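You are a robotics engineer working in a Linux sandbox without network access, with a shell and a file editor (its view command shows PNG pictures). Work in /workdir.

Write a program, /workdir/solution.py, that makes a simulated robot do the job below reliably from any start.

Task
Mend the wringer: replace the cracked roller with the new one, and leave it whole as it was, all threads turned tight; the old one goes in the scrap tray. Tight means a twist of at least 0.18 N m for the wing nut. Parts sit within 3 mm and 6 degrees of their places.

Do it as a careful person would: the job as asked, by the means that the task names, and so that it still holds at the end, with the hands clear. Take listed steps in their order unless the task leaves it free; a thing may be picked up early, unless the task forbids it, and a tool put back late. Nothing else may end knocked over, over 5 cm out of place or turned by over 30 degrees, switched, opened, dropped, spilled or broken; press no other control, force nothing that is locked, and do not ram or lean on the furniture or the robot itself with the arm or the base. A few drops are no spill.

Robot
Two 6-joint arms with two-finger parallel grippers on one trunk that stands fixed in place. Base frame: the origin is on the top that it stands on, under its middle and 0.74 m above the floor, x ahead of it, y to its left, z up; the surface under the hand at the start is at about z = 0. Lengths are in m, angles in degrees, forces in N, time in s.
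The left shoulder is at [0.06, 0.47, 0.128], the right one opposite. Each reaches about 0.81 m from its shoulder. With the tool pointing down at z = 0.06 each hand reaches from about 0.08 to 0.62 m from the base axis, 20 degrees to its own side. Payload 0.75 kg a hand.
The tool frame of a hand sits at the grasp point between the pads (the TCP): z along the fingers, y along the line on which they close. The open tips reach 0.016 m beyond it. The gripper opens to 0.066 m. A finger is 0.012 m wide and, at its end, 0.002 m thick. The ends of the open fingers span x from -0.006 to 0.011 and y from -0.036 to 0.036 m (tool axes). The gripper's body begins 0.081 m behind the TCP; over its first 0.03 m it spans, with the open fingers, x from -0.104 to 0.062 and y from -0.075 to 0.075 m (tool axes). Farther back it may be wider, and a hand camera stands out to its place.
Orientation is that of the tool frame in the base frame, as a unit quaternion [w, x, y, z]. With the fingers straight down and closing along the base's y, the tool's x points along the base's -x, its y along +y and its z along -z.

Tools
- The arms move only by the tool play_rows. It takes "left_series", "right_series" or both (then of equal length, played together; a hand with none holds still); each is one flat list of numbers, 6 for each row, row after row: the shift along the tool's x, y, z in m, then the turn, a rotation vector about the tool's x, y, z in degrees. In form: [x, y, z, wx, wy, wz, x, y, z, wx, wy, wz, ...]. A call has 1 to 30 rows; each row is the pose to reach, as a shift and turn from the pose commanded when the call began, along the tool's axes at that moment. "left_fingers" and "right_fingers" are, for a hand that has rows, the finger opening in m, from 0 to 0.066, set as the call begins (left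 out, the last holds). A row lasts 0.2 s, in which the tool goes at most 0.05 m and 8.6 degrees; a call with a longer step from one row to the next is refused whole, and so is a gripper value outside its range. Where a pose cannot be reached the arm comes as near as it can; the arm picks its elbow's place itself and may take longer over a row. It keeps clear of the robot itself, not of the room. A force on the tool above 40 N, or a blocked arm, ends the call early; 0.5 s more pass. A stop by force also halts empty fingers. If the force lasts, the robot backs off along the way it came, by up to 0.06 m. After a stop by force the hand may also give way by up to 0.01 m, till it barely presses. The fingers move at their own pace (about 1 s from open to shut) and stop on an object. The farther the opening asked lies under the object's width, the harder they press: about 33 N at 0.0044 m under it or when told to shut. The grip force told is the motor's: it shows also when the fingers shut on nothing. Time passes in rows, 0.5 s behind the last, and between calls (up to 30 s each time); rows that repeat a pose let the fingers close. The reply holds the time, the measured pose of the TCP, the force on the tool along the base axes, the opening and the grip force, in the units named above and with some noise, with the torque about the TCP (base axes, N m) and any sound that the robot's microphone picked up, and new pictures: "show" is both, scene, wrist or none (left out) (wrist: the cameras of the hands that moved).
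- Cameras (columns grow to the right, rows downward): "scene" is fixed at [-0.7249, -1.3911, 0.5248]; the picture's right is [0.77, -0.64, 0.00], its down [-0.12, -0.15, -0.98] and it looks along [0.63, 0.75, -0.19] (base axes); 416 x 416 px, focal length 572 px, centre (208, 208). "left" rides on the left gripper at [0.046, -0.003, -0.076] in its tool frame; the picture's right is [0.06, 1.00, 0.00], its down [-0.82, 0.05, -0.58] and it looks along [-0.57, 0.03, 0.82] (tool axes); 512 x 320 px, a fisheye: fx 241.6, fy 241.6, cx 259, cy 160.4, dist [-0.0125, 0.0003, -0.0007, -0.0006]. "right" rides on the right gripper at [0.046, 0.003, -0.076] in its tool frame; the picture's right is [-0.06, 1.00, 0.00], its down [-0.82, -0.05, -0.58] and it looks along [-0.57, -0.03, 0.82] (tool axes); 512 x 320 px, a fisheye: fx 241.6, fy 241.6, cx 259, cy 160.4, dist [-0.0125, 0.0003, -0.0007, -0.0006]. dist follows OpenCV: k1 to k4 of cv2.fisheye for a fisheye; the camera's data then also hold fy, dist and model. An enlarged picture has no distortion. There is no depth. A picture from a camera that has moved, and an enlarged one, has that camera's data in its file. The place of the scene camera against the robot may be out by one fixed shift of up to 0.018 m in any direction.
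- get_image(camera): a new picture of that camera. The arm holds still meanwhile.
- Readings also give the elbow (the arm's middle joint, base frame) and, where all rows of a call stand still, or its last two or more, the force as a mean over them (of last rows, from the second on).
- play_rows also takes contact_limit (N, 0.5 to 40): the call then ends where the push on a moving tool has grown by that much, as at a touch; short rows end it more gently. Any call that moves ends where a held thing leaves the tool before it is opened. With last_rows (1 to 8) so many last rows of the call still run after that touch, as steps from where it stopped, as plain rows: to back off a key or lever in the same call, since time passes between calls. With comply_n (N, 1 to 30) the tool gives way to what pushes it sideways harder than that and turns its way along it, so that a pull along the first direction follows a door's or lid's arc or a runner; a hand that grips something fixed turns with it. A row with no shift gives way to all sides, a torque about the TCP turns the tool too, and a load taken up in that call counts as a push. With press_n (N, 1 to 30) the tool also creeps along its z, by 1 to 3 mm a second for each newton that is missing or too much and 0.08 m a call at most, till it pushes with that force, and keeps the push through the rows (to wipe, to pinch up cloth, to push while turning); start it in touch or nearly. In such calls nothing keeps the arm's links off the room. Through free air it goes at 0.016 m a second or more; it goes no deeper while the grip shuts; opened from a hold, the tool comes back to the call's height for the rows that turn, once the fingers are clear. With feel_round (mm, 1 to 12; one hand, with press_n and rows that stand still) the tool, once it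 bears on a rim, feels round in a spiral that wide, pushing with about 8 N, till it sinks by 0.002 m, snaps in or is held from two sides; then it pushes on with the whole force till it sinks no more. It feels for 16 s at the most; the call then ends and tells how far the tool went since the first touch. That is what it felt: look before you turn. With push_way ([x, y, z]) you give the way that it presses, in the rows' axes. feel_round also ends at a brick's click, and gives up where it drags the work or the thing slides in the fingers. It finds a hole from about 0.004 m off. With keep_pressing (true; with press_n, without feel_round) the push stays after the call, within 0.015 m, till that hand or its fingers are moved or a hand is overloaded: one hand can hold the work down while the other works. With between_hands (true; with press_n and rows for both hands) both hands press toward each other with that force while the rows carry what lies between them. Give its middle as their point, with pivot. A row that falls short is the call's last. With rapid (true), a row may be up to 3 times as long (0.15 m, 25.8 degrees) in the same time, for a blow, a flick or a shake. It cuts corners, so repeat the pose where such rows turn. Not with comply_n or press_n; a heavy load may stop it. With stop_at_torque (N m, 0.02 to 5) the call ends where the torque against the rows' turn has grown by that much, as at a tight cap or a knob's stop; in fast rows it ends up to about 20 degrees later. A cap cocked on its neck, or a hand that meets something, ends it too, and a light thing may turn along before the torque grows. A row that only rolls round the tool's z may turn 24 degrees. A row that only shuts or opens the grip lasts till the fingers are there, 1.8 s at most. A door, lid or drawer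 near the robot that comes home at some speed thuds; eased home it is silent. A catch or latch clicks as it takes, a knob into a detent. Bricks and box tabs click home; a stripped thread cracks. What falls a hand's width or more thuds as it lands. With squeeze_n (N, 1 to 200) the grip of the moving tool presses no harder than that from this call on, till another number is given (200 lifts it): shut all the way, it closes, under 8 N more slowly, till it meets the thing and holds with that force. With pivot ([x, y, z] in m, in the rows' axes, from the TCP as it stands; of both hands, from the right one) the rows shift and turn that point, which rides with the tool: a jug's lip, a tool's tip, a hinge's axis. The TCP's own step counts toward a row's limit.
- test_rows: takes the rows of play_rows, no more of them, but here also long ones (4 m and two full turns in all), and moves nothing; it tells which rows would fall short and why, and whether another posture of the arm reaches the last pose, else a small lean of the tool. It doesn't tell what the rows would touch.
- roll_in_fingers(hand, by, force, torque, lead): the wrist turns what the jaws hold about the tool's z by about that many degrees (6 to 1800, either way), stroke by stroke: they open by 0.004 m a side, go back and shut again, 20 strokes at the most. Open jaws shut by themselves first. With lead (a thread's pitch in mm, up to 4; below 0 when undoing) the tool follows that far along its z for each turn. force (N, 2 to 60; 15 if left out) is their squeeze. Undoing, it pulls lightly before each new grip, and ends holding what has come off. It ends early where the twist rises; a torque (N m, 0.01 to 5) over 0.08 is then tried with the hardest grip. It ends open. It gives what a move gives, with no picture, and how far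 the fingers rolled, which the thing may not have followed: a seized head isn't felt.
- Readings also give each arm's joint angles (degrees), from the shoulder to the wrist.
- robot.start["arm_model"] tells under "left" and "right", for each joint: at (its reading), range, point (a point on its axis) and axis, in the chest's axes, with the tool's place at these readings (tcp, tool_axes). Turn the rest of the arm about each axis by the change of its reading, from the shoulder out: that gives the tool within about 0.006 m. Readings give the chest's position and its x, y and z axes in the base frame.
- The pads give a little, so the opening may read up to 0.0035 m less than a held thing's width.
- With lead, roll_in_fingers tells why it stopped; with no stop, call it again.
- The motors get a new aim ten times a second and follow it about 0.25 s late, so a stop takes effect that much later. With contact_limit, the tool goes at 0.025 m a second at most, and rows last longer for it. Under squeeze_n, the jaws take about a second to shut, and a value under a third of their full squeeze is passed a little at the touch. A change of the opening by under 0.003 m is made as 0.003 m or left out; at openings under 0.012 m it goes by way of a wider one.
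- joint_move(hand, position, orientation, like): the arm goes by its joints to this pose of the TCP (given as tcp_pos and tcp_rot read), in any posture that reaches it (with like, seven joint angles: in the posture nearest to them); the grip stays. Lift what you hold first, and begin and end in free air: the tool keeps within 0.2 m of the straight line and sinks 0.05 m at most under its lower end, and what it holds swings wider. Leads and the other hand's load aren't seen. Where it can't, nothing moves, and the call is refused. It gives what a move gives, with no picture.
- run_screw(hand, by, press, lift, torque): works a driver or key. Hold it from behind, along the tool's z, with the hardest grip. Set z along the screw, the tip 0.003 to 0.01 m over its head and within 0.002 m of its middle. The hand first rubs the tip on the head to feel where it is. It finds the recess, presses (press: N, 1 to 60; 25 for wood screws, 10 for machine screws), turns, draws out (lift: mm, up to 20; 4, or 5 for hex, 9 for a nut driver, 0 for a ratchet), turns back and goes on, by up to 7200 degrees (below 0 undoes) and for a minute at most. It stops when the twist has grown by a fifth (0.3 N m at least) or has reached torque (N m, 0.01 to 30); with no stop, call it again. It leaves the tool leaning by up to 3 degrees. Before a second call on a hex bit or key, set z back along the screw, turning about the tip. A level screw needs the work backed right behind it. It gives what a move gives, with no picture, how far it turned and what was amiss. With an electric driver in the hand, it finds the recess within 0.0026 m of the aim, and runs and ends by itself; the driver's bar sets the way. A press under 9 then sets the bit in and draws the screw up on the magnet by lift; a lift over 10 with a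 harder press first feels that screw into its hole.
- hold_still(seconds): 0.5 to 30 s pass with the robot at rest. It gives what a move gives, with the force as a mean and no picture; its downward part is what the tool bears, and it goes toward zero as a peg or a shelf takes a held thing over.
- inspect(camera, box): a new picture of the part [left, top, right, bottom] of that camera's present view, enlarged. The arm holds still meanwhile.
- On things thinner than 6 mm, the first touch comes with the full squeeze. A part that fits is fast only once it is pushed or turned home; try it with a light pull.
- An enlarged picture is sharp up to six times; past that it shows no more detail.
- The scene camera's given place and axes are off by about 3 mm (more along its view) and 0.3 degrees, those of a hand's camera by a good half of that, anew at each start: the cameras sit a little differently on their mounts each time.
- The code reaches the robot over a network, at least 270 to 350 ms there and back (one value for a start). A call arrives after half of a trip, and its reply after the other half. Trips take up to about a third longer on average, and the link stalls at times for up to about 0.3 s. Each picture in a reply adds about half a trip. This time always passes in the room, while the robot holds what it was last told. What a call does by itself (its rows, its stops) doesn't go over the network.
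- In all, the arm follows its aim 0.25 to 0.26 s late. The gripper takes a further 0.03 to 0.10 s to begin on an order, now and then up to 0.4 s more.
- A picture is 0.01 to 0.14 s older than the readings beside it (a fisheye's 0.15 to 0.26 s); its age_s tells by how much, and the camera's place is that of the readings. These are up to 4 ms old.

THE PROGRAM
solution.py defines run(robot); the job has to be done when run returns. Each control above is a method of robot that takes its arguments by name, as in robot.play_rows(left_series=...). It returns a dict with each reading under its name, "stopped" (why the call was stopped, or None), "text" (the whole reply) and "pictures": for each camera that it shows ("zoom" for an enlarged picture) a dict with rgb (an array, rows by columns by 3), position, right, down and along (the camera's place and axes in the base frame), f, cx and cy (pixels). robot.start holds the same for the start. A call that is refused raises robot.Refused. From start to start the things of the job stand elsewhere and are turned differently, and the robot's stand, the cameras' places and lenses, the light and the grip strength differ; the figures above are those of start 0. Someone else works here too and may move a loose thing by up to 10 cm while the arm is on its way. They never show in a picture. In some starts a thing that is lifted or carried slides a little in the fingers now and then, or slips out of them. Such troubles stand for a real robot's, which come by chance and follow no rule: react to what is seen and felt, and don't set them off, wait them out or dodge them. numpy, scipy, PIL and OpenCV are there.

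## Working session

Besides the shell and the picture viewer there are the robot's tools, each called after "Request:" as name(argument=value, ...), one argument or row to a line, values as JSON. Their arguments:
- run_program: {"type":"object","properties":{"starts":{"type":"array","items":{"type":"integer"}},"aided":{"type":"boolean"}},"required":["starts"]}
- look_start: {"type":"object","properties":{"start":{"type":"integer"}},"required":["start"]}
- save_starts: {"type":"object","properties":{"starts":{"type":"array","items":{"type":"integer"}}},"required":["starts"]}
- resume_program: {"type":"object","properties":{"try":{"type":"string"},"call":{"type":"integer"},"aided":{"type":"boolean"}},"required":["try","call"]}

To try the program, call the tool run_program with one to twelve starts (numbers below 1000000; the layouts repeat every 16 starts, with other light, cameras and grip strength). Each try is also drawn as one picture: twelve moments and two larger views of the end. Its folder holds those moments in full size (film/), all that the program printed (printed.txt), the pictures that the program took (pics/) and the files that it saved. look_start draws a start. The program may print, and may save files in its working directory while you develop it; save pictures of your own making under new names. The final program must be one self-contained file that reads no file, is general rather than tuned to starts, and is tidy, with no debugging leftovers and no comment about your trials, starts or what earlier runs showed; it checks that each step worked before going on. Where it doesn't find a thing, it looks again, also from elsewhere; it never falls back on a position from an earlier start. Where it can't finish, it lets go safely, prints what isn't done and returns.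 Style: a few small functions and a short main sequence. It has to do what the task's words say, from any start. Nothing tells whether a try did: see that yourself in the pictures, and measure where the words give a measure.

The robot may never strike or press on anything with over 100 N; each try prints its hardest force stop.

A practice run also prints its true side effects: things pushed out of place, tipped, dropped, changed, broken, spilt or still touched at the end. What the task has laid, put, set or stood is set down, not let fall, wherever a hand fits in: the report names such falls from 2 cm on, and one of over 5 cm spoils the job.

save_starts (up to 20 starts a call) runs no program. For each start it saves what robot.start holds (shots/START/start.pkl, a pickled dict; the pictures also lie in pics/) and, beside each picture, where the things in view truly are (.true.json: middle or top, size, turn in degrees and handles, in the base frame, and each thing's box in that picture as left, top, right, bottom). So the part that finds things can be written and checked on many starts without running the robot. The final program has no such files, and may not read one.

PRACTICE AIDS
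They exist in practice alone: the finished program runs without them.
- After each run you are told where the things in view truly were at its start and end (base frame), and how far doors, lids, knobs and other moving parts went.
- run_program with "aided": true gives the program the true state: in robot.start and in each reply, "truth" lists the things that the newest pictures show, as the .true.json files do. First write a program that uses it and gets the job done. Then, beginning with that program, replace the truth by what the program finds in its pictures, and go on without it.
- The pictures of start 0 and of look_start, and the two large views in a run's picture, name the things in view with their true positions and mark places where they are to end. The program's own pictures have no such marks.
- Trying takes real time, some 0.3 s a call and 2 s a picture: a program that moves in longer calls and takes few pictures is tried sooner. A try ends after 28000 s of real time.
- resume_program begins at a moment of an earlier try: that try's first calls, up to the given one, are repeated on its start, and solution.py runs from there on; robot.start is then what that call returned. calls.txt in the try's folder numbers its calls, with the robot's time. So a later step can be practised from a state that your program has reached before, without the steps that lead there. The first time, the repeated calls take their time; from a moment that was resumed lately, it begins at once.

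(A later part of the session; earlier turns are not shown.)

```bash
cd /workdir; cat dev/dbg.py dev/t14.py dev/build.py dev/rec.py dev/show.py dev/mont.py; ls runs/020_start16 | head -30
```

```text
"""dev: debugging helpers round sol.py"""
import sol,json,glob,time
from sol import *
from rec import Rec,load,checkpoint,restore
np.set_printoptions(precision=2,suppress=True,linewidth=170)
def draw(view,things,others=(),scale=2):
    im=np.clip(np.exp(view.log)-12,0,255).astype(np.uint8)[...,::-1]
    im=cv2.resize(im,None,fx=scale,fy=scale,interpolation=cv2.INTER_CUBIC)
    if things:
        P,u,N,s=outline(view,things,others)
        for p,a,b in zip(u,*s): cv2.circle(im,tuple(np.round(((p+.5)*scale-.5)*8).astype(int).tolist()),7,(255,0,255) if a!=b else (0,255,255),-1,cv2.LINE_AA,3)
    return im
def grid(ims,cols,out='/workdir/dev/m.png',h=None):
    H=h or max(i.shape[0] for i in ims)
    ims=[cv2.resize(i,(int(i.shape[1]*H/i.shape[0]),H),interpolation=cv2.INTER_AREA if H<i.shape[0] else cv2.INTER_CUBIC) for i in ims]
    W=max(i.shape[1] for i in ims); ims=[np.pad(i,((0,0),(0,W-i.shape[1]),(0,0))) for i in ims]
    while len(ims)%cols: ims.append(np.zeros_like(ims[0]))
    cv2.imwrite(out,np.vstack([np.hstack(ims[k:k+cols]) for k in range(0,len(ims),cols)]))
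def picfile(f):
    p=json.load(open(f+'.json')); p['rgb']=cv2.imread(f+'.png')[...,::-1].copy(); return p
def zoom(robot,cam,base,X,name,half=36):
    u=np.round(View(cam,base).project(np.array(X,float)))
    r=robot.inspect(camera='scene', box=[int(u[0]-half),int(u[1]-half),int(u[0]+half),int(u[1]+half)])
    cv2.imwrite(name+'.png', r['pictures']['zoom']['rgb'][..., ::-1])
def true(robot,base,name,cam='left'):
    return [(apply(base,np.array(t['centre'])*1000),t['yaw'],t.get('tilt')) for t in robot.get_image(camera=cam).get('truth',[]) if t['name']==name]
def replay(run,ck,lo,hi,src=None):
    """yields (n,arm,view,entry) for hand pictures, with the calibration of a checkpoint"""
    class R:
        def __getattr__(s,k): return lambda **kw: s.r
    rb=Rec.__new__(Rec); rb.r=R(); b=restore(rb,src or run,ck)[0]; fake=R()
    for a in b.arms.values(): a.robot=fake
    for e in load(run):
        if 'left_tcp_pos' in e['r']:
            for a in b.arms.values(): a.reply=e['r']
        if lo<=e['n']<=hi and e['name'] in('get_image','inspect') and e['kw']['camera']!='scene':
            a=b.arms[e['kw']['camera']]; fake.r=e['r']; yield e['n'],a,a.look(e['kw'].get('box')),b
class Dev:
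    robot=None; nfit=0
    def fit(s,b,arm,view,thing,fit):
        if s.robot and (fit.share<.6 or not 'nut' in getattr(thing,'name','') or arm.part):
            cv2.imwrite(f'fit_{s.robot.n:04d}.jpg',draw(view,[thing.at(fit.T)],b.around(arm,thing),1.5))
    def trouble(s,b,t):
        print('!! at call',s.robot and s.robot.n,flush=True)
sol.DEV=DEV=Dev()
def drive(robot,resume=None,upto=99,then=None):
    """runs the steps with checkpoints; resume=(run,k)"""
    DEV.robot=robot=Rec(robot); k=0; t=time.time()
    if resume:
        k=resume[1]; b=restore(robot,resume[0],str(k))
        for a in b.arms: a.reply=robot.start
    else: b=Bench(robot)
    out=open('summary.txt','w')
    import contextlib,sys,traceback
    with open('detail.txt','w',buffering=1) as f, contextlib.redirect_stdout(f):
        try:
            for name,action,*args in steps(b)[k:upto]:
                print('##',k,name); action(b,*args); k+=1; checkpoint(robot,str(k),b)
            if then: then(b)
            for arm in b.arms: retire(b,arm)
        except Exception: traceback.print_exc(file=f)
    L=open('detail.txt').read().splitlines()
    print('reached step',k,'calls',robot.n,'real %.0f s'%(time.time()-t),'cpu %.0f'%time.process_time())
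    print(' | '.join([l[:130] for l in L if l and l[0] not in ' #=' and not l.startswith('wringer')][-14:]).replace(' | !! at call',' @'))
class Replay:
    """fake robot: gives the logged replies in order"""
    class Refused(Exception): pass
    def __init__(s,run): s.L=load(run); s.start=s.L[0]['r']; s.k=0; s.n=s.L[0]['n']
    def __getattr__(s,name):
        def call(**kw):
            s.k+=1; e=s.L[s.k]; s.n=e['n']; assert e['name']==name,(e['n'],e['name'],name); return e['r']
        return call
from dbg import *
import sys,io,contextlib
def resume(run,k):
    rb=Rec.__new__(Rec); rb.r=None; b=restore(rb,run,str(k)); rp=Replay('/workdir/runs/'+run); rp.k=[e['n'] for e in rp.L].index(rb.n)
    last=[e['r'] for e in rp.L[:rp.k+1] if 'left_tcp_pos' in e['r']][-1]
    for a in b.arms: a.robot=rp; a.reply=last
    return b,rp
if __name__=='__main__':
    b,rp=resume('019_start1',7); old=Arm.play; out=[]
    def play(s,cmds,opening=None,**k):
        q0=s.q; r=old(s,cmds,opening,**k)
        if s.name=='left' and len(cmds)>2:
            qn=s.chain.inverse(cmds[-1],s.q); ql=s.chain.inverse(cmds[-2],s.q); qr=s.chain.inverse(s.read,s.q)
            out.append(f"{rp.n} st{s.stretch(s.tool):.0f} moved{(s.q-q0)[1:3]} q-cmd{(qr-ql)[1:3]} q-neutral{(qr-qn)[1:3]} lag{s.lag[1:3]} sag{s.sag[1:3]}")
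        return r
    Arm.play=play
    with contextlib.redirect_stdout(io.StringIO()): put_in(b,b.new)
    print('\n'.join(out))
import glob
s=''.join(open(f).read().rstrip()+'\n\n\n' for f in sorted(glob.glob('/workdir/dev/src/*.py'))).rstrip()+'\n'
open('/workdir/dev/sol.py','w').write(s)
open('/workdir/dev/final.py','w').write(''.join(l for l in s.splitlines(True) if not l.rstrip().endswith('# DEV')))
"""dev only: wraps the robot, logs each call and reply (pictures as png bytes)"""
import pickle, cv2, numpy as np
def pack(r):
    r=dict(r); P={}
    for c,p in r.get('pictures',{}).items():
        p=dict(p); p['png']=cv2.imencode('.jpg',p.pop('rgb')[...,::-1],[cv2.IMWRITE_JPEG_QUALITY,97,cv2.IMWRITE_JPEG_SAMPLING_FACTOR,cv2.IMWRITE_JPEG_SAMPLING_FACTOR_444])[1].tobytes(); P[c]=p
    r['pictures']=P; return r
def unpack(r):
    for c,p in r.get('pictures',{}).items():
        if 'png' in p: p['rgb']=cv2.imdecode(np.frombuffer(p.pop('png'),np.uint8),1)[...,::-1].copy()
    return r
class Rec:
    def __init__(s,robot):
        s.r=robot; s.start=robot.start; s.Refused=robot.Refused; s.f=open('log.pkl','wb'); s.n=0; s.tag=''
        s.put('start',{},robot.start)
    def put(s,name,kw,r):
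        pickle.dump(dict(n=s.n,name=name,kw=kw,tag=s.tag,r=pack(r)),s.f); s.f.flush()
    def __getattr__(s,name):
        def call(**kw):
            s.n+=1
            try: r=getattr(s.r,name)(**kw)
            except s.Refused as e:
                s.put(name,kw,{'refused':str(e)}); raise
            s.put(name,kw,r); return r
        return call
def load(run,pics=True):
    import glob
    d=run if '/' in run else sorted(glob.glob(f'/workdir/runs/{run}*'))[-1]
    f=open(d+'/log.pkl','rb'); out=[]
    while True:
        try: e=pickle.load(f)
        except Exception: break
        if pics: unpack(e['r'])
        out.append(e)
    return out
class _P(pickle.Pickler):
    def persistent_id(s,o): return 'robot' if isinstance(o,Rec) else None
def checkpoint(robot,name,state):
    with open(f'ck_{name}.pkl','wb') as f: _P(f).dump((robot.n,state))
    print(f'== checkpoint {name} at call {robot.n}',flush=True)
def restore(robot,run,name):
    import glob
    class U(pickle.Unpickler):
        def persistent_load(s,p): return robot
    d=sorted(glob.glob(f'/workdir/runs/{run}*'))[0]
    robot.n,state=U(open(f'{d}/ck_{name}.pkl','rb')).load(); return state
def scene_zoom(robot,pic,X,name,half=36):
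    d=np.array(X)-pic['position']; z=d@pic['along']; u=np.round([pic['cx']+pic['f']*(d@pic['right'])/z, pic['cy']+pic['f']*(d@pic['down'])/z])
    r=robot.inspect(camera='scene', box=[int(u[0]-half),int(u[1]-half),int(u[0]+half),int(u[1]+half)])
    cv2.imwrite(name+'.png', r['pictures']['zoom']['rgb'][..., ::-1])
import sys
from rec import load
from kin import *
np.set_printoptions(precision=1,suppress=True,linewidth=200)
L=load(sys.argv[1],False); a,b=int(sys.argv[2]),int(sys.argv[3])
for e in L:
    if a<=e['n']<=b:
        r=e['r']; kw=e['kw']; s=f"{e['n']} {e['name']}"
        for h in('left','right'):
            if (h+'_series' in kw or kw.get('hand')==h) and h+'_tcp_pos' in r:
                ser=np.array(kw.get(h+'_series',[0]*6)).reshape(-1,6)
                s+=f" {h[0]} n{len(ser)} {ser[-1]*[1e3,1e3,1e3,1,1,1]} f{kw.get(h+'_fingers','')} -> {np.array(r[h+'_tcp_pos'])*1000} q{np.array(r[h+'_joint angles'])[[0,1,3,4,5,6]]} F{np.array(r[h+'_contact_force'])} M{r[h+'_wrist_torque']} w{r[h+'_grip_width']} t{r['clock']}"
        print(s,(r.get('stopped') or '')[:70],r.get('refused',''))
import sys,cv2,numpy as np
def mont(files,out,cols=3,h=None):
    ims=[cv2.imread(f) for f in files]
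    H=h or max(i.shape[0] for i in ims)
    ims=[cv2.resize(i,(int(i.shape[1]*H/i.shape[0]),H),interpolation=cv2.INTER_CUBIC if H>i.shape[0] else cv2.INTER_AREA) for i in ims]
    W=max(i.shape[1] for i in ims)
    for i,f in zip(ims,files): cv2.putText(i,f.split('/')[-1][:-4],(3,14),0,0.5,(0,255,255),1)
    ims=[np.pad(i,((0,0),(0,W-i.shape[1]),(0,0))) for i in ims]
    while len(ims)%cols: ims.append(np.zeros_like(ims[0]))
    cv2.imwrite(out,np.vstack([np.hstack(ims[k:k+cols]) for k in range(0,len(ims),cols)]))
if __name__=='__main__':
    mont(sys.argv[3:],'/workdir/dev/m.png',int(sys.argv[1]),int(sys.argv[2]) or None)
calls.txt
ck_1.pkl
ck_2.pkl
ck_3.pkl
ck_4.pkl
ck_5.pkl
detail.txt
film
film.png
fit_0146.jpg
fit_0150.jpg
fit_0263.jpg
fit_0266.jpg
fit_0286.jpg
fit_0288.jpg
fit_0299.jpg
fit_0309.jpg
fit_0313.jpg
fit_0321.jpg
fit_0331.jpg
fit_0335.jpg
fit_0338.jpg
fit_0341.jpg
fit_0344.jpg
fit_0347.jpg
fit_0350.jpg
fit_0353.jpg
fit_0356.jpg
log.pkl
pics
```

```bash
cd /workdir; for s in 18 19 26; do echo "=== $s"; tail -n 22 runs/020_start$s/detail.txt | cut -c1-200; done
```

```text
=== 18
   pull 9 1.8 [  1.    2.9 -14.3]
   pull 15 5.8 [  1.5   1.1 -14.8]
   cal right [ 0.11 -0.44  0.4   0.12  0.12  0.24] 0.79 77
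   fit right wing nut [ 0.17 -0.29  0.02 -0.    0.01 -0.74] 0.87 109
  take right wing nut 179.2 -11 [-0.44 -0.09 -0.46] 17.0
   stroke 180 [ 0.13 -0.04 -0.08] [0.3 3.2 0.3]
   pull 9 2.1 [  1.9   1.9 -13.4]
   pull 15 6.4 [  1.1   2.6 -15.3]
   STOP stopped in row 4 (right hand): the held thing left the tool; the commanded pose is now the measured one
Traceback (most recent call last):
  File "/workdir/dev/dbg.py", line 58, in drive
    print('##',k,name); action(b,*args); k+=1; checkpoint(robot,str(k),b)
                        ~~~~~~^^^^^^^^^
  File "/workdir/dev/sol.py", line 1186, in unscrew
    return bring(bench, nut, parking(bench, nut), release) if lift_off(bench, arm) else None
                                                              ~~~~~~~~^^^^^^^^^^^^
  File "/workdir/dev/sol.py", line 1192, in lift_off
    arm.move(raised(arm.tool, 12), step=5)
    ~~~~~~~~^^^^^^^^^^^^^^^^^^^^^^^^^^^^^^
  File "/workdir/dev/sol.py", line 695, in move
    raise Trouble(f"the {self.name} hand was stopped: {self.reply['stopped']}")
sol.Trouble: the right hand was stopped: None
=== 19
   STOP stopped in row 2 (right hand): the held thing left the tool; the commanded pose is now the measured one
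   pull 15 10.2 [ 1.   0.3 -2. ]
   STOP stopped in row 6 (right hand): the held thing left the tool; the commanded pose is now the measured one
Traceback (most recent call last):
  File "/workdir/dev/dbg.py", line 58, in drive
    print('##',k,name); action(b,*args); k+=1; checkpoint(robot,str(k),b)
                        ~~~~~~^^^^^^^^^
  File "/workdir/dev/sol.py", line 1186, in unscrew
    return bring(bench, nut, parking(bench, nut), release) if lift_off(bench, arm) else None
                                                              ~~~~~~~~^^^^^^^^^^^^
  File "/workdir/dev/sol.py", line 1192, in lift_off
    arm.move(raised(arm.tool, 12), step=5)
    ~~~~~~~~^^^^^^^^^^^^^^^^^^^^^^^^^^^^^^
  File "/workdir/dev/sol.py", line 694, in move
    if not self.play(commands + [self.lead(read, q)], **options):
           ~~~~~~~~~^^^^^^^^^^^^^^^^^^^^^^^^^^^^^^^^^^^^^^^^^^^^
  File "/workdir/dev/sol.py", line 652, in play
    self.feel()
    ~~~~~~~~~^^
  File "/workdir/dev/sol.py", line 671, in feel
    raise Lost(f'the {part.name} has slipped out of the fingers')
sol.Lost: the right wing nut has slipped out of the fingers
=== 26
   STOP stopped in row 2 (right hand): the held thing left the tool; the commanded pose is now the measured one
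   pull 15 8.5 [-0.4  0.1 -0.4]
   STOP stopped in row 6 (right hand): the held thing left the tool; the commanded pose is now the measured one
Traceback (most recent call last):
  File "/workdir/dev/dbg.py", line 58, in drive
    print('##',k,name); action(b,*args); k+=1; checkpoint(robot,str(k),b)
                        ~~~~~~^^^^^^^^^
  File "/workdir/dev/sol.py", line 1186, in unscrew
    return bring(bench, nut, parking(bench, nut), release) if lift_off(bench, arm) else None
                                                              ~~~~~~~~^^^^^^^^^^^^
  File "/workdir/dev/sol.py", line 1192, in lift_off
    arm.move(raised(arm.tool, 12), step=5)
    ~~~~~~~~^^^^^^^^^^^^^^^^^^^^^^^^^^^^^^
  File "/workdir/dev/sol.py", line 694, in move
    if not self.play(commands + [self.lead(read, q)], **options):
           ~~~~~~~~~^^^^^^^^^^^^^^^^^^^^^^^^^^^^^^^^^^^^^^^^^^^^
  File "/workdir/dev/sol.py", line 652, in play
    self.feel()
    ~~~~~~~~~^^
  File "/workdir/dev/sol.py", line 671, in feel
    raise Lost(f'the {part.name} has slipped out of the fingers')
sol.Lost: the right wing nut has slipped out of the fingers
```

```bash
cd /workdir; for s in 18 19 26; do echo "=== $s"; grep -v "^ *cal\|^ *fit\|^ *travel" runs/020_start$s/detail.txt | grep -v "^  File\|^    \|Trace" | tail -n 14 | cut -c1-200; done; cd dev; python3 show.py 020_start19 224 236 | cut -c1-220; python3 show.py 020_start18 228 240 | cut -c1-220
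```

```text
=== 18
  take right wing nut 177.4 172 [-0.06  0.51  0.49] 17.0
   stroke 179 [ 0.15 -0.02 -0.11] [-0.3  2.2  0.1]
  take right wing nut 178.0 -8 [-0.14  0.22 -0.74] 17.0
   stroke 179 [ 0.06  0.04 -0.09] [0.3 2.9 0. ]
  take right wing nut 178.6 170 [-0.22  0.52  0.3 ] 17.0
   stroke 179 [ 0.13 -0.04 -0.11] [0.  3.6 0.1]
   pull 9 1.8 [  1.    2.9 -14.3]
   pull 15 5.8 [  1.5   1.1 -14.8]
  take right wing nut 179.2 -11 [-0.44 -0.09 -0.46] 17.0
   stroke 180 [ 0.13 -0.04 -0.08] [0.3 3.2 0.3]
   pull 9 2.1 [  1.9   1.9 -13.4]
   pull 15 6.4 [  1.1   2.6 -15.3]
   STOP stopped in row 4 (right hand): the held thing left the tool; the commanded pose is now the measured one
sol.Trouble: the right hand was stopped: None
=== 19
  take right wing nut 177.4 175 [0.4  0.42 0.13] 16.9
   stroke 179 [ 0.    0.   -0.04] [ 0.4 -0.2  0.9]
  take right wing nut 178.0 -6 [0.15 0.69 0.19] 16.9
   stroke 179 [ 0.04  0.1  -0.06] [-0.3 -0.2  0.4]
  take right wing nut 178.6 173 [0.79 0.35 0.57] 16.9
   stroke 179 [ 0.05  0.04 -0.1 ] [0.2 0.2 3.1]
   pull 9 0.3 [  2.9   2.4 -15.8]
  take right wing nut 179.2 -8 [-0.49 -0.5  -0.17] 16.9
   stroke 179 [ 0.12 -0.03 -0.06] [ 2.1  3.8 -0.4]
   pull 9 1.9 [  4.1   3.9 -14.2]
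   STOP stopped in row 2 (right hand): the held thing left the tool; the commanded pose is now the measured one
   pull 15 10.2 [ 1.   0.3 -2. ]
   STOP stopped in row 6 (right hand): the held thing left the tool; the commanded pose is now the measured one
sol.Lost: the right wing nut has slipped out of the fingers
=== 26
  take right wing nut 177.4 153 [ 0.22 -0.45 -0.24] 16.8
   stroke 179 [ 0.13  0.01 -0.12] [ 1.8  3.4 -0.9]
  take right wing nut 178.0 -30 [-0.57  1.05  0.07] 16.8
   stroke 179 [ 0.04 -0.03 -0.06] [2.4 3.8 2.5]
  take right wing nut 178.6 150 [1.38 0.87 0.36] 16.8
   stroke 179 [-0.07  0.08 -0.08] [0.5 1.2 3.3]
   pull 9 0.4 [ -0.3   1.3 -15.4]
  take right wing nut 179.2 -30 [-0.22  0.43  0.36] 16.8
   stroke 179 [ 0.02 -0.01 -0.07] [1.4 2.4 2.1]
   pull 9 1.4 [  1.9   0.7 -14.9]
   STOP stopped in row 2 (right hand): the held thing left the tool; the commanded pose is now the measured one
   pull 15 8.5 [-0.4  0.1 -0.4]
   STOP stopped in row 6 (right hand): the held thing left the tool; the commanded pose is now the measured one
sol.Lost: the right wing nut has slipped out of the fingers
224 play_rows r n1 [ 0.1 -0.2  9.   0.   0.  -0. ] f -> [ 309.3 -271.1  198.9] q[ 37.4  -6.8 103.4   1.8  84.1 -48.2] F[0.9 1.  2.8] M[-0.04, 0.21, -0.05] w0.0169 t438.1  
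225 play_rows r n1 [0. 0. 0. 0. 0. 0.] f0.06 -> [ 309.3 -271.1  198.8] q[ 37.4  -6.8 103.5   1.8  84.1 -48.3] F[1.4 2.1 1.9] M[-0.04, 0.05, 0.03] w0.0601 t439.5  
226 play_rows r n9 [  -0.1    0.2  -10.     0.    -0.  -179.8] f -> [ 308.2 -272.2  203.6] q[ 37.4  -6.9 102.5   1.9  85.6 130.9] F[-1.1 -1.  -1.2] M[-0.08, -0.02, 0.04] w0.0601 t442.1  
227 get_image  
228 play_rows r n4 [-0.6  0.   9.6  0.  -0.   0. ] f -> [ 308.2 -272.9  197.9] q[ 37.4  -7.2 104.    1.6  83.9 131.8] F[ 0.5 -0.5 -0.5] M[0.04, -0.03, -0.03] w0.0601 t444.6  
229 play_rows r n1 [ 0. -0. -0.  0. -0. -0.] f0.0 -> [ 309.  -273.3  197.8] q[ 37.3  -7.2 104.    1.6  83.9 131.8] F[0.4 0.1 0. ] M[0.03, -0.06, -0.01] w0.0169 t446.2  
230 play_rows r n8 [   0.   -0.    0.    0.   -0. -180.] f -> [ 309.4 -269.4  198.4] q[ 37.5  -7.1 103.9   2.   83.3 -47.5] F[ 2.1  3.8 -0.4] M[0.12, -0.03, -0.06] w0.0169 t448.8  
231 play_rows r n2 [-0.1  0.2 -9.  -0.   0.  -0. ] f -> [ 309.4 -270.6  200.3] q[ 37.5  -7.1 103.4   1.8  84.1 -47.9] F[  4.1   3.9 -14.2] M[0.24, -0.19, -0.03] w0.0169 t450.1  
232 play_rows r n2 [-0.1  0.1 -6.   0.  -0.   0. ] f -> [ 308.5 -272.7  208.6] q[ 37.5  -7.1 101.8   1.5  86.4 -47.9] F[ 1.   0.3 -2. ] M[0.03, -0.03, 0.0] w0.004 t452.0 stopped in row 2 (right hand): the held thing left
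233 play_rows r n6 [ -0.    0.3 -12.   -0.   -0.   -0. ] f -> [ 308.7 -272.5  218.6] q[ 37.5  -7.   99.8   1.6  88.6 -47.9] F[ 0.2  1.1 -2.1] M[0.01, -0.08, 0.02] w0.0 t453.9 stopped in row 6 (right hand): the held thing
234 hold_still  
228 play_rows r n1 [-0.7  0.5 15.   0.   0.  -0. ] f -> [ 313.6 -274.1  202.6] q[ 39.7  -7.2 103.1  -3.3  84.  -42.4] F[ 0.1  0.  10.2] M[-0.01, 0.2, -0.02] w0.0169 t446.1  
229 play_rows r n1 [ 0. -0.  0.  0.  0. -0.] f0.06 -> [ 313.7 -274.   199.8] q[ 39.7  -7.2 103.7  -3.3  83.3 -42.4] F[0.  0.4 2.3] M[-0.01, 0.06, -0.01] w0.0593 t447.8  
230 play_rows r n9 [   0.5   -0.4  -10.    -0.    -0.  -179.4] f -> [ 312.4 -275.3  206.7] q[ 39.7  -7.1 102.3  -3.3  85.4 137.1] F[ 0.5 -1.3 -0.4] M[-0.03, 0.05, 0.04] w0.0593 t450.4  
231 get_image  
232 play_rows r n5 [ 0.6  0.1  9.5 -0.1 -0.   1. ] f -> [ 312.8 -274.9  196.9] q[ 39.7  -6.8 103.8  -3.3  83.6 139.1] F[-0.7 -1.4 -0.3] M[0.01, -0.01, 0.04] w0.0593 t453.1  
233 play_rows r n4 [ 0.1  0.2  0.   0.   0.  -0. ] f -> [ 313.2 -274.6  196.4] q[ 39.7  -6.7 103.8  -3.3  83.5 139.1] F[ 0.2  0.3 -0.2] M[-0.01, 0.01, -0.01] w0.0593 t454.8  
234 play_rows r n1 [ 0.  0.  0.  0. -0.  0.] f0.0 -> [ 313.3 -274.7  196.4] q[ 39.7  -6.7 103.8  -3.3  83.5 139.1] F[-0.5 -0.6  0.9] M[0.03, -0.05, 0.01] w0.017 t456.5  
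235 play_rows r n8 [   0.    0.    0.   -0.    0. -180.] f -> [ 314.2 -271.3  196.9] q[ 39.8  -6.6 103.6  -2.9  83.  -40.5] F[0.3 3.2 0.3] M[0.13, -0.04, -0.08] w0.017 t459.1  
236 play_rows r n2 [ 0.4 -0.3 -9.  -0.  -0.  -0. ] f -> [ 314.  -272.6  199.1] q[ 39.8  -6.5 103.   -3.1  84.1 -40.8] F[  1.9   1.9 -13.4] M[0.15, -0.19, -0.04] w0.017 t460.3  
237 play_rows r n2 [ 0.3 -0.2 -6.   0.   0.   0. ] f -> [ 313.4 -274.2  203.4] q[ 39.8  -6.4 102.2  -3.4  85.3 -40.9] F[  1.1   2.6 -15.3] M[0.12, -0.21, -0.05] w0.0169 t461.6  
238 play_rows r n6 [-0.1 -0.  -3.7 -0.3  0.5  0.2] f -> [ 313.8 -275.   208.3] q[ 39.7  -6.4 101.3  -3.4  86.6 -41. ] F[ 0.9  1.  -1.5] M[0.01, 0.07, 0.03] w0.0039 t463.1 stopped in row 4 (right hand): the held thing lef
239 hold_still  
```

```bash
cd /workdir; for s in 16 18 19 20 22 23 25 26 27 28 30 31; do echo "=== $s"; grep "pull\|STOP" runs/020_start$s/detail.txt | cut -c1-80 | tr '\n' '|' | sed 's/  */ /g' | cut -c1-700; echo; done
```

```text
=== 16
 pull 9 0.2 [ -0.7 1.8 -14.8]| pull 9 0.2 [ -2.6 4.8 -15.4]| pull 9 0.1 [ -1.3 1.7 -13.8]| pull 9 4.3 [-1.5 2.5 -3.3]| pull 15 9.9 [-0.8 2.2 -4. ]| pull 9 0.2 [ 4.4 5.5 -14.7]| pull 9 0.1 [ 2.8 3.2 -16.8]| pull 9 0.2 [ 1.6 0.5 -12.3]| pull 9 5.7 [-1.8 -1.4 -3.1]| pull 15 11.9 [-1.6 -1.6 -3. ]|

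=== 18
 pull 9 0.2 [ -3.8 9.1 -12.9]| pull 9 0.2 [ -4. 6.5 -12.6]| pull 9 0.1 [ -2.2 5.8 -14.2]| pull 9 8.6 [-1.7 6.2 -3.2]| pull 15 16.7 [-3. 7.6 -3.8]| pull 9 1.8 [ 1. 2.9 -14.3]| pull 15 5.8 [ 1.5 1.1 -14.8]| pull 9 2.1 [ 1.9 1.9 -13.4]| pull 15 6.4 [ 1.1 2.6 -15.3]| STOP stopped in row 4 (right hand): the held thing left the tool; the command|

=== 19
 pull 9 0.1 [ -3.2 7.7 -13.6]| pull 9 0.1 [ -3.5 6.3 -14. ]| pull 9 0.1 [ -4.3 7.8 -12.2]| pull 9 8.6 [-2.3 3.7 -3.4]| pull 15 15.4 [-2.6 5.7 -3.4]| pull 9 0.3 [ 2.9 2.4 -15.8]| pull 9 1.9 [ 4.1 3.9 -14.2]| STOP stopped in row 2 (right hand): the held thing left the tool; the command| pull 15 10.2 [ 1. 0.3 -2. ]| STOP stopped in row 6 (right hand): the held thing left the tool; the command|

=== 20
 pull 9 0.2 [ -0.4 2.3 -15.5]| pull 9 0.1 [ -0.9 1.8 -13.2]| pull 9 0.2 [ -0.4 0.9 -13.4]| pull 9 5.6 [-1.5 1.6 -2.7]| pull 15 10.9 [-0.4 2.4 -2.2]| pull 9 1.0 [ 0.7 3.4 -13. ]| pull 9 0.9 [ 2.6 4. -11.8]| pull 9 0.9 [ 3. 3.1 -13.8]| pull 9 3.9 [-1.5 -1.1 -1.7]| pull 15 9.2 [-1.8 -0.9 -3.6]|

=== 22
 pull 9 0.1 [ -2.8 5.3 -12.3]| pull 9 0.1 [ -2.8 5.4 -10.1]| pull 9 0.1 [ -3.2 6.2 -12.8]| pull 9 8.1 [-1.8 2.9 -2.4]| pull 15 14.9 [-2.2 4.5 -3.7]| pull 9 0.3 [ 3. 5.8 -17.6]| pull 9 0.1 [ 4. 4.2 -15.9]| pull 9 0.1 [ 3.4 5.5 -13. ]| pull 9 3.6 [-0.4 0.7 -3.5]| pull 15 9.8 [-1.2 -0.8 -3.8]|

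=== 23
 pull 9 0.1 [ -2.8 4.6 -13.1]| pull 9 0.1 [ -1.3 3.8 -13.1]| pull 9 0.1 [ -1.7 4.9 -13.4]| pull 9 7.3 [-2.4 4. -2.9]| pull 15 13.4 [-2.5 3.6 -2.5]| pull 9 0.1 [ 3.1 2.8 -13.5]| pull 9 0.7 [ 3.4 4.3 -14.1]| pull 9 0.2 [ -0.2 2.7 -15.9]| pull 9 3.9 [-1.2 -0.2 -3.7]| pull 15 9.9 [-2.5 0. -3.6]| STOP stopped in row 6 (right hand): the held thing left the tool; the command|

=== 25
 pull 9 0.1 [ -1.8 4. -12.8]| pull 9 0.1 [ -2.5 3.9 -12.2]| pull 9 0.1 [ -1.1 3. -14.6]| pull 9 4.8 [-1. 2.6 -3.1]| pull 15 11.4 [-2.3 3.8 -3. ]| pull 9 0.1 [ 1.3 2.1 -13.8]| pull 9 0.5 [ 2.2 2. -12.9]| pull 9 0.3 [ 1.4 2.9 -15. ]| pull 9 5.8 [-3.2 -1.5 -2.8]| pull 15 11.9 [-1.9 -1.5 -4. ]|

=== 26
 pull 9 0.2 [ -1.5 3.9 -15.7]| pull 9 0.2 [ -3.8 5.5 -12. ]| pull 9 0.1 [ -4.1 5.8 -12.3]| pull 9 3.7 [-3.1 4.7 -3.7]| pull 15 13.4 [-3.2 5.2 -4.4]| pull 9 0.4 [ -0.3 1.3 -15.4]| pull 9 1.4 [ 1.9 0.7 -14.9]| STOP stopped in row 2 (right hand): the held thing left the tool; the command| pull 15 8.5 [-0.4 0.1 -0.4]| STOP stopped in row 6 (right hand): the held thing left the tool; the command|

=== 27

=== 28

=== 30
 pull 9 0.1 [ -0.9 2.3 -14.6]| pull 9 0.1 [ -2.1 4.1 -14.3]| pull 9 0.2 [ -0.4 3.3 -12.8]| pull 9 4.8 [-1.7 2.2 -2.8]| pull 15 11.0 [-2.6 3.1 -4. ]| STOP stopped in row 6 (left hand): the held thing left the tool; the commande|

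=== 31
 pull 9 0.2 [ 1.4 -0.8 -12.8]| pull 9 0.2 [ 3. -1.4 -14.9]| pull 9 0.3 [ 1.7 -2.3 -15.1]| pull 9 5.7 [-0.6 0.4 -3.8]| pull 15 11.1 [-0.8 0.5 -3.1]| pull 9 0.2 [ -0.9 -1.9 -14.7]| pull 9 0.1 [ 0.5 -0.4 -10. ]| pull 9 0.4 [ -1.4 -2.6 -14.8]| pull 9 6.6 [-1.2 -2.3 -3.3]| pull 15 12.3 [-1.1 -2.3 -3.4]|
```

```bash
cd /workdir; for s in 27 28; do echo "=== $s"; head -n 34 runs/020_start$s/detail.txt | cut -c1-170; done
```

```text
=== 27
## 0 finding the things
wringer [(0.72, 366, -179), (0.81, 429, 1), (0.72, 370, -179), (0.72, 368, -179), (0.76, 685, 0), (0.72, 627, 180), (0.77, 685, 0), (0.52, 637, 180)]
   cal left [-18.51   1.97  11.02  -3.73   1.87  -1.23] 0.76 389
   cal left [ 1.86 -0.69  3.32  0.33  1.57 -0.32] 0.42 603
   cal left [ 1.89  2.45 -1.92 -0.01 -0.33 -0.16] 0.80 631
   cal left [ 2.12 -4.96  0.25 -0.24  0.14  0.  ] 0.74 529
   cal left [-6.24  0.57  1.4   0.14 -0.62 -0.2 ] 0.81 516
   travel left 14 [[-2.0, 159.0, 228.0], [-49.0, 499.0, 302.0]]
   cal right [-13.58   4.21  -0.76  -0.77  -2.66  -0.02] 0.79 628
   cal right [-0.07  0.74  1.06 -0.29  0.09  0.14] 0.85 650
   cal right [ 1.19 -0.44 -1.02 -0.16  0.32 -0.03] 0.83 576
   cal right [ 0.97  0.77  0.96 -0.03  0.25 -0.02] 0.78 556
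   cal right [-0.6   0.17  0.82 -0.1  -0.06  0.02] 0.81 568
   travel right 14 [[-1.0, -160.0, 234.0], [-52.0, -269.0, 300.0]]
   travel left 14 [[-49.0, 497.0, 304.0], [-5.0, 289.0, 302.0]]
   cal left [-0.91 -0.95  1.19  0.16 -0.14 -0.02] 0.88 216
   travel left 14 [[-5.0, 291.0, 299.0], [-94.0, 228.0, 301.0]]
   cal left [-0.13 -0.05  1.17  0.21 -0.23 -0.09] 0.74 339
   travel left 14 [[-94.0, 227.0, 300.0], [-49.0, 499.0, 302.0]]
   cal left [-1.04 -0.07  0.75 -0.21  0.02 -0.06] 0.83 174
   travel right 14 [[-52.0, -270.0, 300.0], [-10.0, -59.0, 300.0]]
   cal right [-0.3  -0.22  0.82  0.08 -0.11 -0.02] 0.86 317
   travel right 14 [[-10.0, -59.0, 301.0], [-100.0, 1.0, 300.0]]
   cal right [ 0.72  0.43 -0.46  0.07  0.19  0.01] 0.84 270
   travel right 14 [[-100.0, 1.0, 300.0], [-52.0, -269.0, 300.0]]
   cal right [ 0.22 -0.06  0.82 -0.09  0.02  0.04] 0.87 324
   search 159.65 [182.5  -11.46  -0.58] -0.8321827312143074
   search 120.24999999999999 [  52.21 -330.78   -2.06] 90.11251759464032
   search 124.85000000000001 [-29.13 328.04  -1.42] -79.55179706427599
   search 177.0 [-82.99 311.35  26.15] 57.300955539752565
== checkpoint 1 at call 42
## 1 taking off the left wing nut
   travel left 14 [[-51.0, 496.0, 305.0], [0.0, 159.0, 222.0]]
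   cal left [ 1.32  0.66  0.22 -0.07  0.22 -0.1 ] 0.83 415
=== 28
## 0 finding the things
wringer [(0.64, 472, 180), (0.73, 525, 0), (0.37, 569, 179), (0.63, 472, 180), (0.79, 615, 2), (0.75, 555, -178), (0.58, 568, -178), (0.11, 411, 171)]
   cal left [-3.61 -0.89 -3.35 -0.33 -4.01  3.17] 0.20 502
   cal left [ 0.6   9.94  1.77 -3.03  2.32 -3.99] 0.06 571
   cal left [ 7.71  9.39 -3.47  0.82 -1.23 -3.12] 0.06 562
   cal left [ -3.98 -13.25  -6.6    1.78   0.95  -2.93] 0.05 492
   cal left [ 5.94  2.31 -5.69 -1.1   3.29 -7.4 ] 0.12 499
   travel left 14 [[1.0, 161.0, 232.0], [-10.0, 438.0, 300.0]]
Traceback (most recent call last):
  File "/workdir/dev/dbg.py", line 58, in drive
    print('##',k,name); action(b,*args); k+=1; checkpoint(robot,str(k),b)
                        ~~~~~~^^^^^^^^^
  File "/workdir/dev/sol.py", line 1262, in get_ready
    raise Trouble(f'the {arm.name} camera does not make out the wringer')
sol.Trouble: the left camera does not make out the wringer
```

```bash
cd /workdir; for s in 30 23; do echo "=== $s"; grep -A22 "STOP" runs/020_start$s/detail.txt | cut -c1-170; done
```

```text
=== 30
   STOP stopped in row 6 (left hand): the held thing left the tool; the commanded pose is now the measured one
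the left wing nut has slipped out of the fingers
!! at call 152
   travel left 14 [[-118.0, 355.0, 35.0], [-15.0, 180.0, 300.0]]
   cal left [-0.28 -0.08 -0.02  0.01 -0.22 -0.  ] 0.86 288
   travel left 14 [[-16.0, 181.0, 295.0], [-105.0, 121.0, 300.0]]
   cal left [-0.18 -0.75  0.16  0.08 -0.06  0.06] 0.72 295
   travel left 14 [[-107.0, 120.0, 299.0], [-53.0, 391.0, 300.0]]
   cal left [-0.67 -0.06 -0.36  0.07 -0.11  0.  ] 0.89 235
   travel right 14 [[-43.0, -372.0, 301.0], [-7.0, -162.0, 301.0]]
   cal right [ 0.11 -0.04  0.39  0.02 -0.1   0.14] 0.83 294
   travel right 14 [[-9.0, -160.0, 302.0], [-98.0, -103.0, 301.0]]
   cal right [ 0.13  0.2   0.39  0.05  0.09 -0.11] 0.79 345
   travel right 14 [[-99.0, -103.0, 297.0], [-44.0, -372.0, 301.0]]
   cal right [-0.65 -0.01 -0.35 -0.02 -0.03 -0.05] 0.88 244
   search 0 [-117.24  357.66   13.19] 0.6053448869348045
   travel left 14 [[-54.0, 391.0, 302.0], [-105.0, 121.0, 300.0]]
   cal left [-0.01 -0.3   0.19  0.05 -0.11  0.03] 0.72 316
   travel left 14 [[-98.0, 119.0, 299.0], [-15.0, 180.0, 300.0]]
   cal left [-0.64 -0.12 -0.43  0.02 -0.31 -0.03] 0.90 294
   travel left 14 [[-19.0, 182.0, 300.0], [-53.0, 391.0, 300.0]]
   cal left [-0.32  0.03 -0.31  0.1  -0.07 -0.01] 0.90 237
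   travel right 14 [[-46.0, -371.0, 301.0], [-98.0, -103.0, 301.0]]
=== 23
   STOP stopped in row 6 (right hand): the held thing left the tool; the commanded pose is now the measured one
the cracked roller has slipped out of the fingers
!! at call 345
   travel left 14 [[-47.0, 434.0, 301.0], [-9.0, 226.0, 300.0]]
   cal left [ 0.25 -0.42 -0.39  0.17 -0.16  0.01] 0.87 302
   travel left 14 [[-9.0, 227.0, 303.0], [-100.0, 167.0, 300.0]]
   cal left [ 0.34  0.4   0.19  0.04 -0.12 -0.12] 0.75 320
   travel left 14 [[-101.0, 166.0, 297.0], [-47.0, 436.0, 300.0]]
   cal left [ 0.06  0.19  0.1   0.13 -0.17 -0.06] 0.85 235
   travel right 14 [[0.0, 0.0, 180.0], [-4.0, -114.0, 300.0]]
   cal right [ 0.32 -0.55 -0.44 -0.1  -0.04 -0.02] 0.83 449
   travel right 14 [[-5.0, -115.0, 299.0], [-93.0, -52.0, 300.0]]
   cal right [ 0.37 -0.33  0.2  -0.13  0.05 -0.12] 0.79 338
   travel right 14 [[-93.0, -50.0, 300.0], [-50.0, -323.0, 300.0]]
   cal right [-0.66 -0.27 -0.44 -0.28 -0.03 -0.13] 0.86 259
   search 35.5 [ 40.01 -18.06  23.07] -0.08026378170677752
no hand can move the cracked roller
!! at call 357
no hand can move the cracked roller
!! at call 357
no hand can move the cracked roller
!! at call 357
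no hand can move the cracked roller
```

```bash
cd /workdir; ls runs/020_start23/film runs/020_start23/pics | head -30; grep -B28 "STOP" runs/020_start23/detail.txt | cut -c1-170; cd dev; python3 show.py 020_start23 334 346 | cut -c1-250
```

```text
runs/020_start23/film:
00_0s.png
01_27s.png
02_65s.png
03_109s.png
04_139s.png
05_175s.png
06_233s.png
07_290s.png
08_360s.png
09_447s.png
10_584s.png
11_693s.png

runs/020_start23/pics:
000_left.json
000_left.png
000_right.json
000_right.png
000_scene.json
000_scene.png
001_left.json
001_left.png
002_right.json
002_right.png
004_left.json
004_left.png
007_right.json
007_right.png
013_left.json
   lower -11.0 [ 0.56 -2.67  5.77] [-0.1  4.9 14.8]
  set down left bearing [ 0.67 -3.26 -5.24 -0.73 -0.13  0.23]
   cal left [ 0.01 -0.03 -0.15  0.06  0.08 -0.02] 0.72 106
   fit left bearing [1.16 0.8  0.21 0.02 0.02 1.63] 0.61 93
== checkpoint 5 at call 314
## 5 taking out the right bearing
  plan right bearing right shift 2 lean 0 [0. 0. 0.]
   travel left 14 [[-216.0, 360.0, 84.0], [-47.0, 436.0, 300.0]]
   travel right 14 [[-51.0, -324.0, 300.0], [0.0, -129.0, 196.0]]
   cal right [-0.1  -0.23 -0.01 -0.26  0.09 -0.08] 0.80 584
   shut right bearing [-0.5  -0.06  0.45 -0.17 -0.02 -0.13] 16.5 [ 0.7 -0.1 -0.1]
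   cal right [-0.14  0.02  0.39 -0.13  0.03  0.01] 0.68 432
   fit right bearing [ 0.    0.82  0.33  0.77 -0.73  0.07] 0.60 314
   travel right 14 [[-0.0, -128.0, 255.0], [141.0, -217.0, 255.0]]
   cal right [ 1.14  0.78 -0.08 -0.04 -0.   -0.07] 0.28 90
   fit right bearing [-0.16 -0.2  -0.09 -0.27 -0.03  0.03] 0.55 315
   lower 0.0 [0.05 1.54 0.13] [2.  1.2 1.1]
   lower -3.0 [0.56 1.83 3.03] [1.  0.  3.3]
   lower -5.0 [0.86 2.04 4.92] [-0.4 -0.8  6.6]
  set down right bearing [ 1.23  2.35 -0.1   0.38 -0.44  0.19]
   cal right [ 0.98  1.1  -0.25  0.08 -0.27  0.1 ] 0.54 229
   fit right bearing [ 0.74  1.02 -0.23  0.04  0.02 -0.02] 0.82 83
== checkpoint 6 at call 335
## 6 scrapping the cracked roller
  plan cracked roller right shift 1 lean 0 [0. 0. 0.]
   travel right 14 [[143.0, -212.0, 165.0], [0.0, 1.0, 165.0]]
   cal right [-0.52 -1.13 -0.64  0.25  0.02 -0.04] 0.80 388
   shut cracked roller [ 0.42  1.02  0.08  0.22 -0.24 -0.01] 45.199999999999996 [1.1 0.9 0.5]
   STOP stopped in row 6 (right hand): the held thing left the tool; the commanded pose is now the measured one
334 play_rows r n8 [ -0.5  -0.8 -45.   -0.1  -0.4   0.1] f -> [ 451.6 -270.4   88.7] q[ 26.7  19.9  89.9   0.9  70.5 -67. ] F[ 0.5  1.  -1.7] M[0.0, -0.01, -0.01] w0.0657 t646.4  
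335 get_image  
336 play_rows r n19 [-222.8  131.5  -58.4    0.2   -0.    -0.1] f0.066 -> [307.3 -57.2 149.8] q[ 59.1  25.2  69.5  -0.2  85.2 -34.6] F[1.2 2.1 0.4] M[-0.09, -0.03, 0.06] w0.0657 t653.2  
337 get_image  
338 play_rows r n8 [ 0.5 -1.2 39.9 -0.2  0.1  0.1] f -> [309.7 -57.8 109.1] q[ 58.7  26.6  75.1   0.1  78.3 -34.6] F[-0.1  1.3  0.3] M[0.07, 0.03, -0.04] w0.0657 t656.2  
339 play_rows r n5 [ 0.1  0.6  5.7  0.   0.  -0.1] f -> [309.2 -59.5 103.6] q[ 58.7  26.9  75.7   0.   77.7 -34.7] F[-1.4 -1.7 -0.6] M[0.03, -0.09, -0.06] w0.0657 t658.1  
340 play_rows r n4 [-0.6  0.2 -0.   0.1 -0.1 -0.1] f -> [309.  -59.1 103.6] q[ 58.8  26.9  75.7   0.   77.6 -34.7] F[-0.8 -1.4 -0.8] M[0.08, 0.0, 0.02] w0.0657 t659.8  
341 play_rows r n4 [-0.4  0.1  0.   0.  -0.1 -0. ] f -> [309.1 -56.9 103.7] q[ 58.9  26.9  75.7  -0.1  77.2 -34.7] F[1.4 1.8 0.2] M[-0.05, 0.06, -0.03] w0.0657 t661.4  
342 play_rows r n1 [0. 0. 0. 0. 0. 0.] f0.0 -> [308.8 -58.  104.1] q[ 58.9  26.8  75.7  -0.1  77.5 -34.7] F[1.1 0.9 0.5] M[-0.14, -0.04, 0.06] w0.0452 t663.4  
343 play_rows r n8 [  0.2  -0.  -22.7   0.    0.2  -0.1] f -> [307.6 -59.1 117.6] q[ 58.9  26.8  73.1   0.   81.3 -34.7] F[ 1.9  0.6 -5.9] M[-0.08, -0.03, -0.06] w0.0452 t665.8  
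344 play_rows r n10 [ -0.   -0.  -22.2  -0.   -0.   -0. ] f -> [308.8 -58.3 142.9] q[ 58.9  25.7  70.   -0.1  84.7 -35. ] F[1.9 2.8 1.5] M[0.01, 0.06, -0.01] w0.0 t668.3 stopped in row 6 (right hand): the held thing left the tool; the comma 
345 hold_still  
346 play_rows l n10 [ -33.5 -205.1    2.    -0.6    1.1   -0.7] f0.066 -> [297.4 167.2 305.8] q[ 46.5  12.5  59.6  11.6 114.9  51.6] F[-4.3  3.6 -3.1] M[-0.05, -0.08, -0.02] w0.066 t673.1  
```

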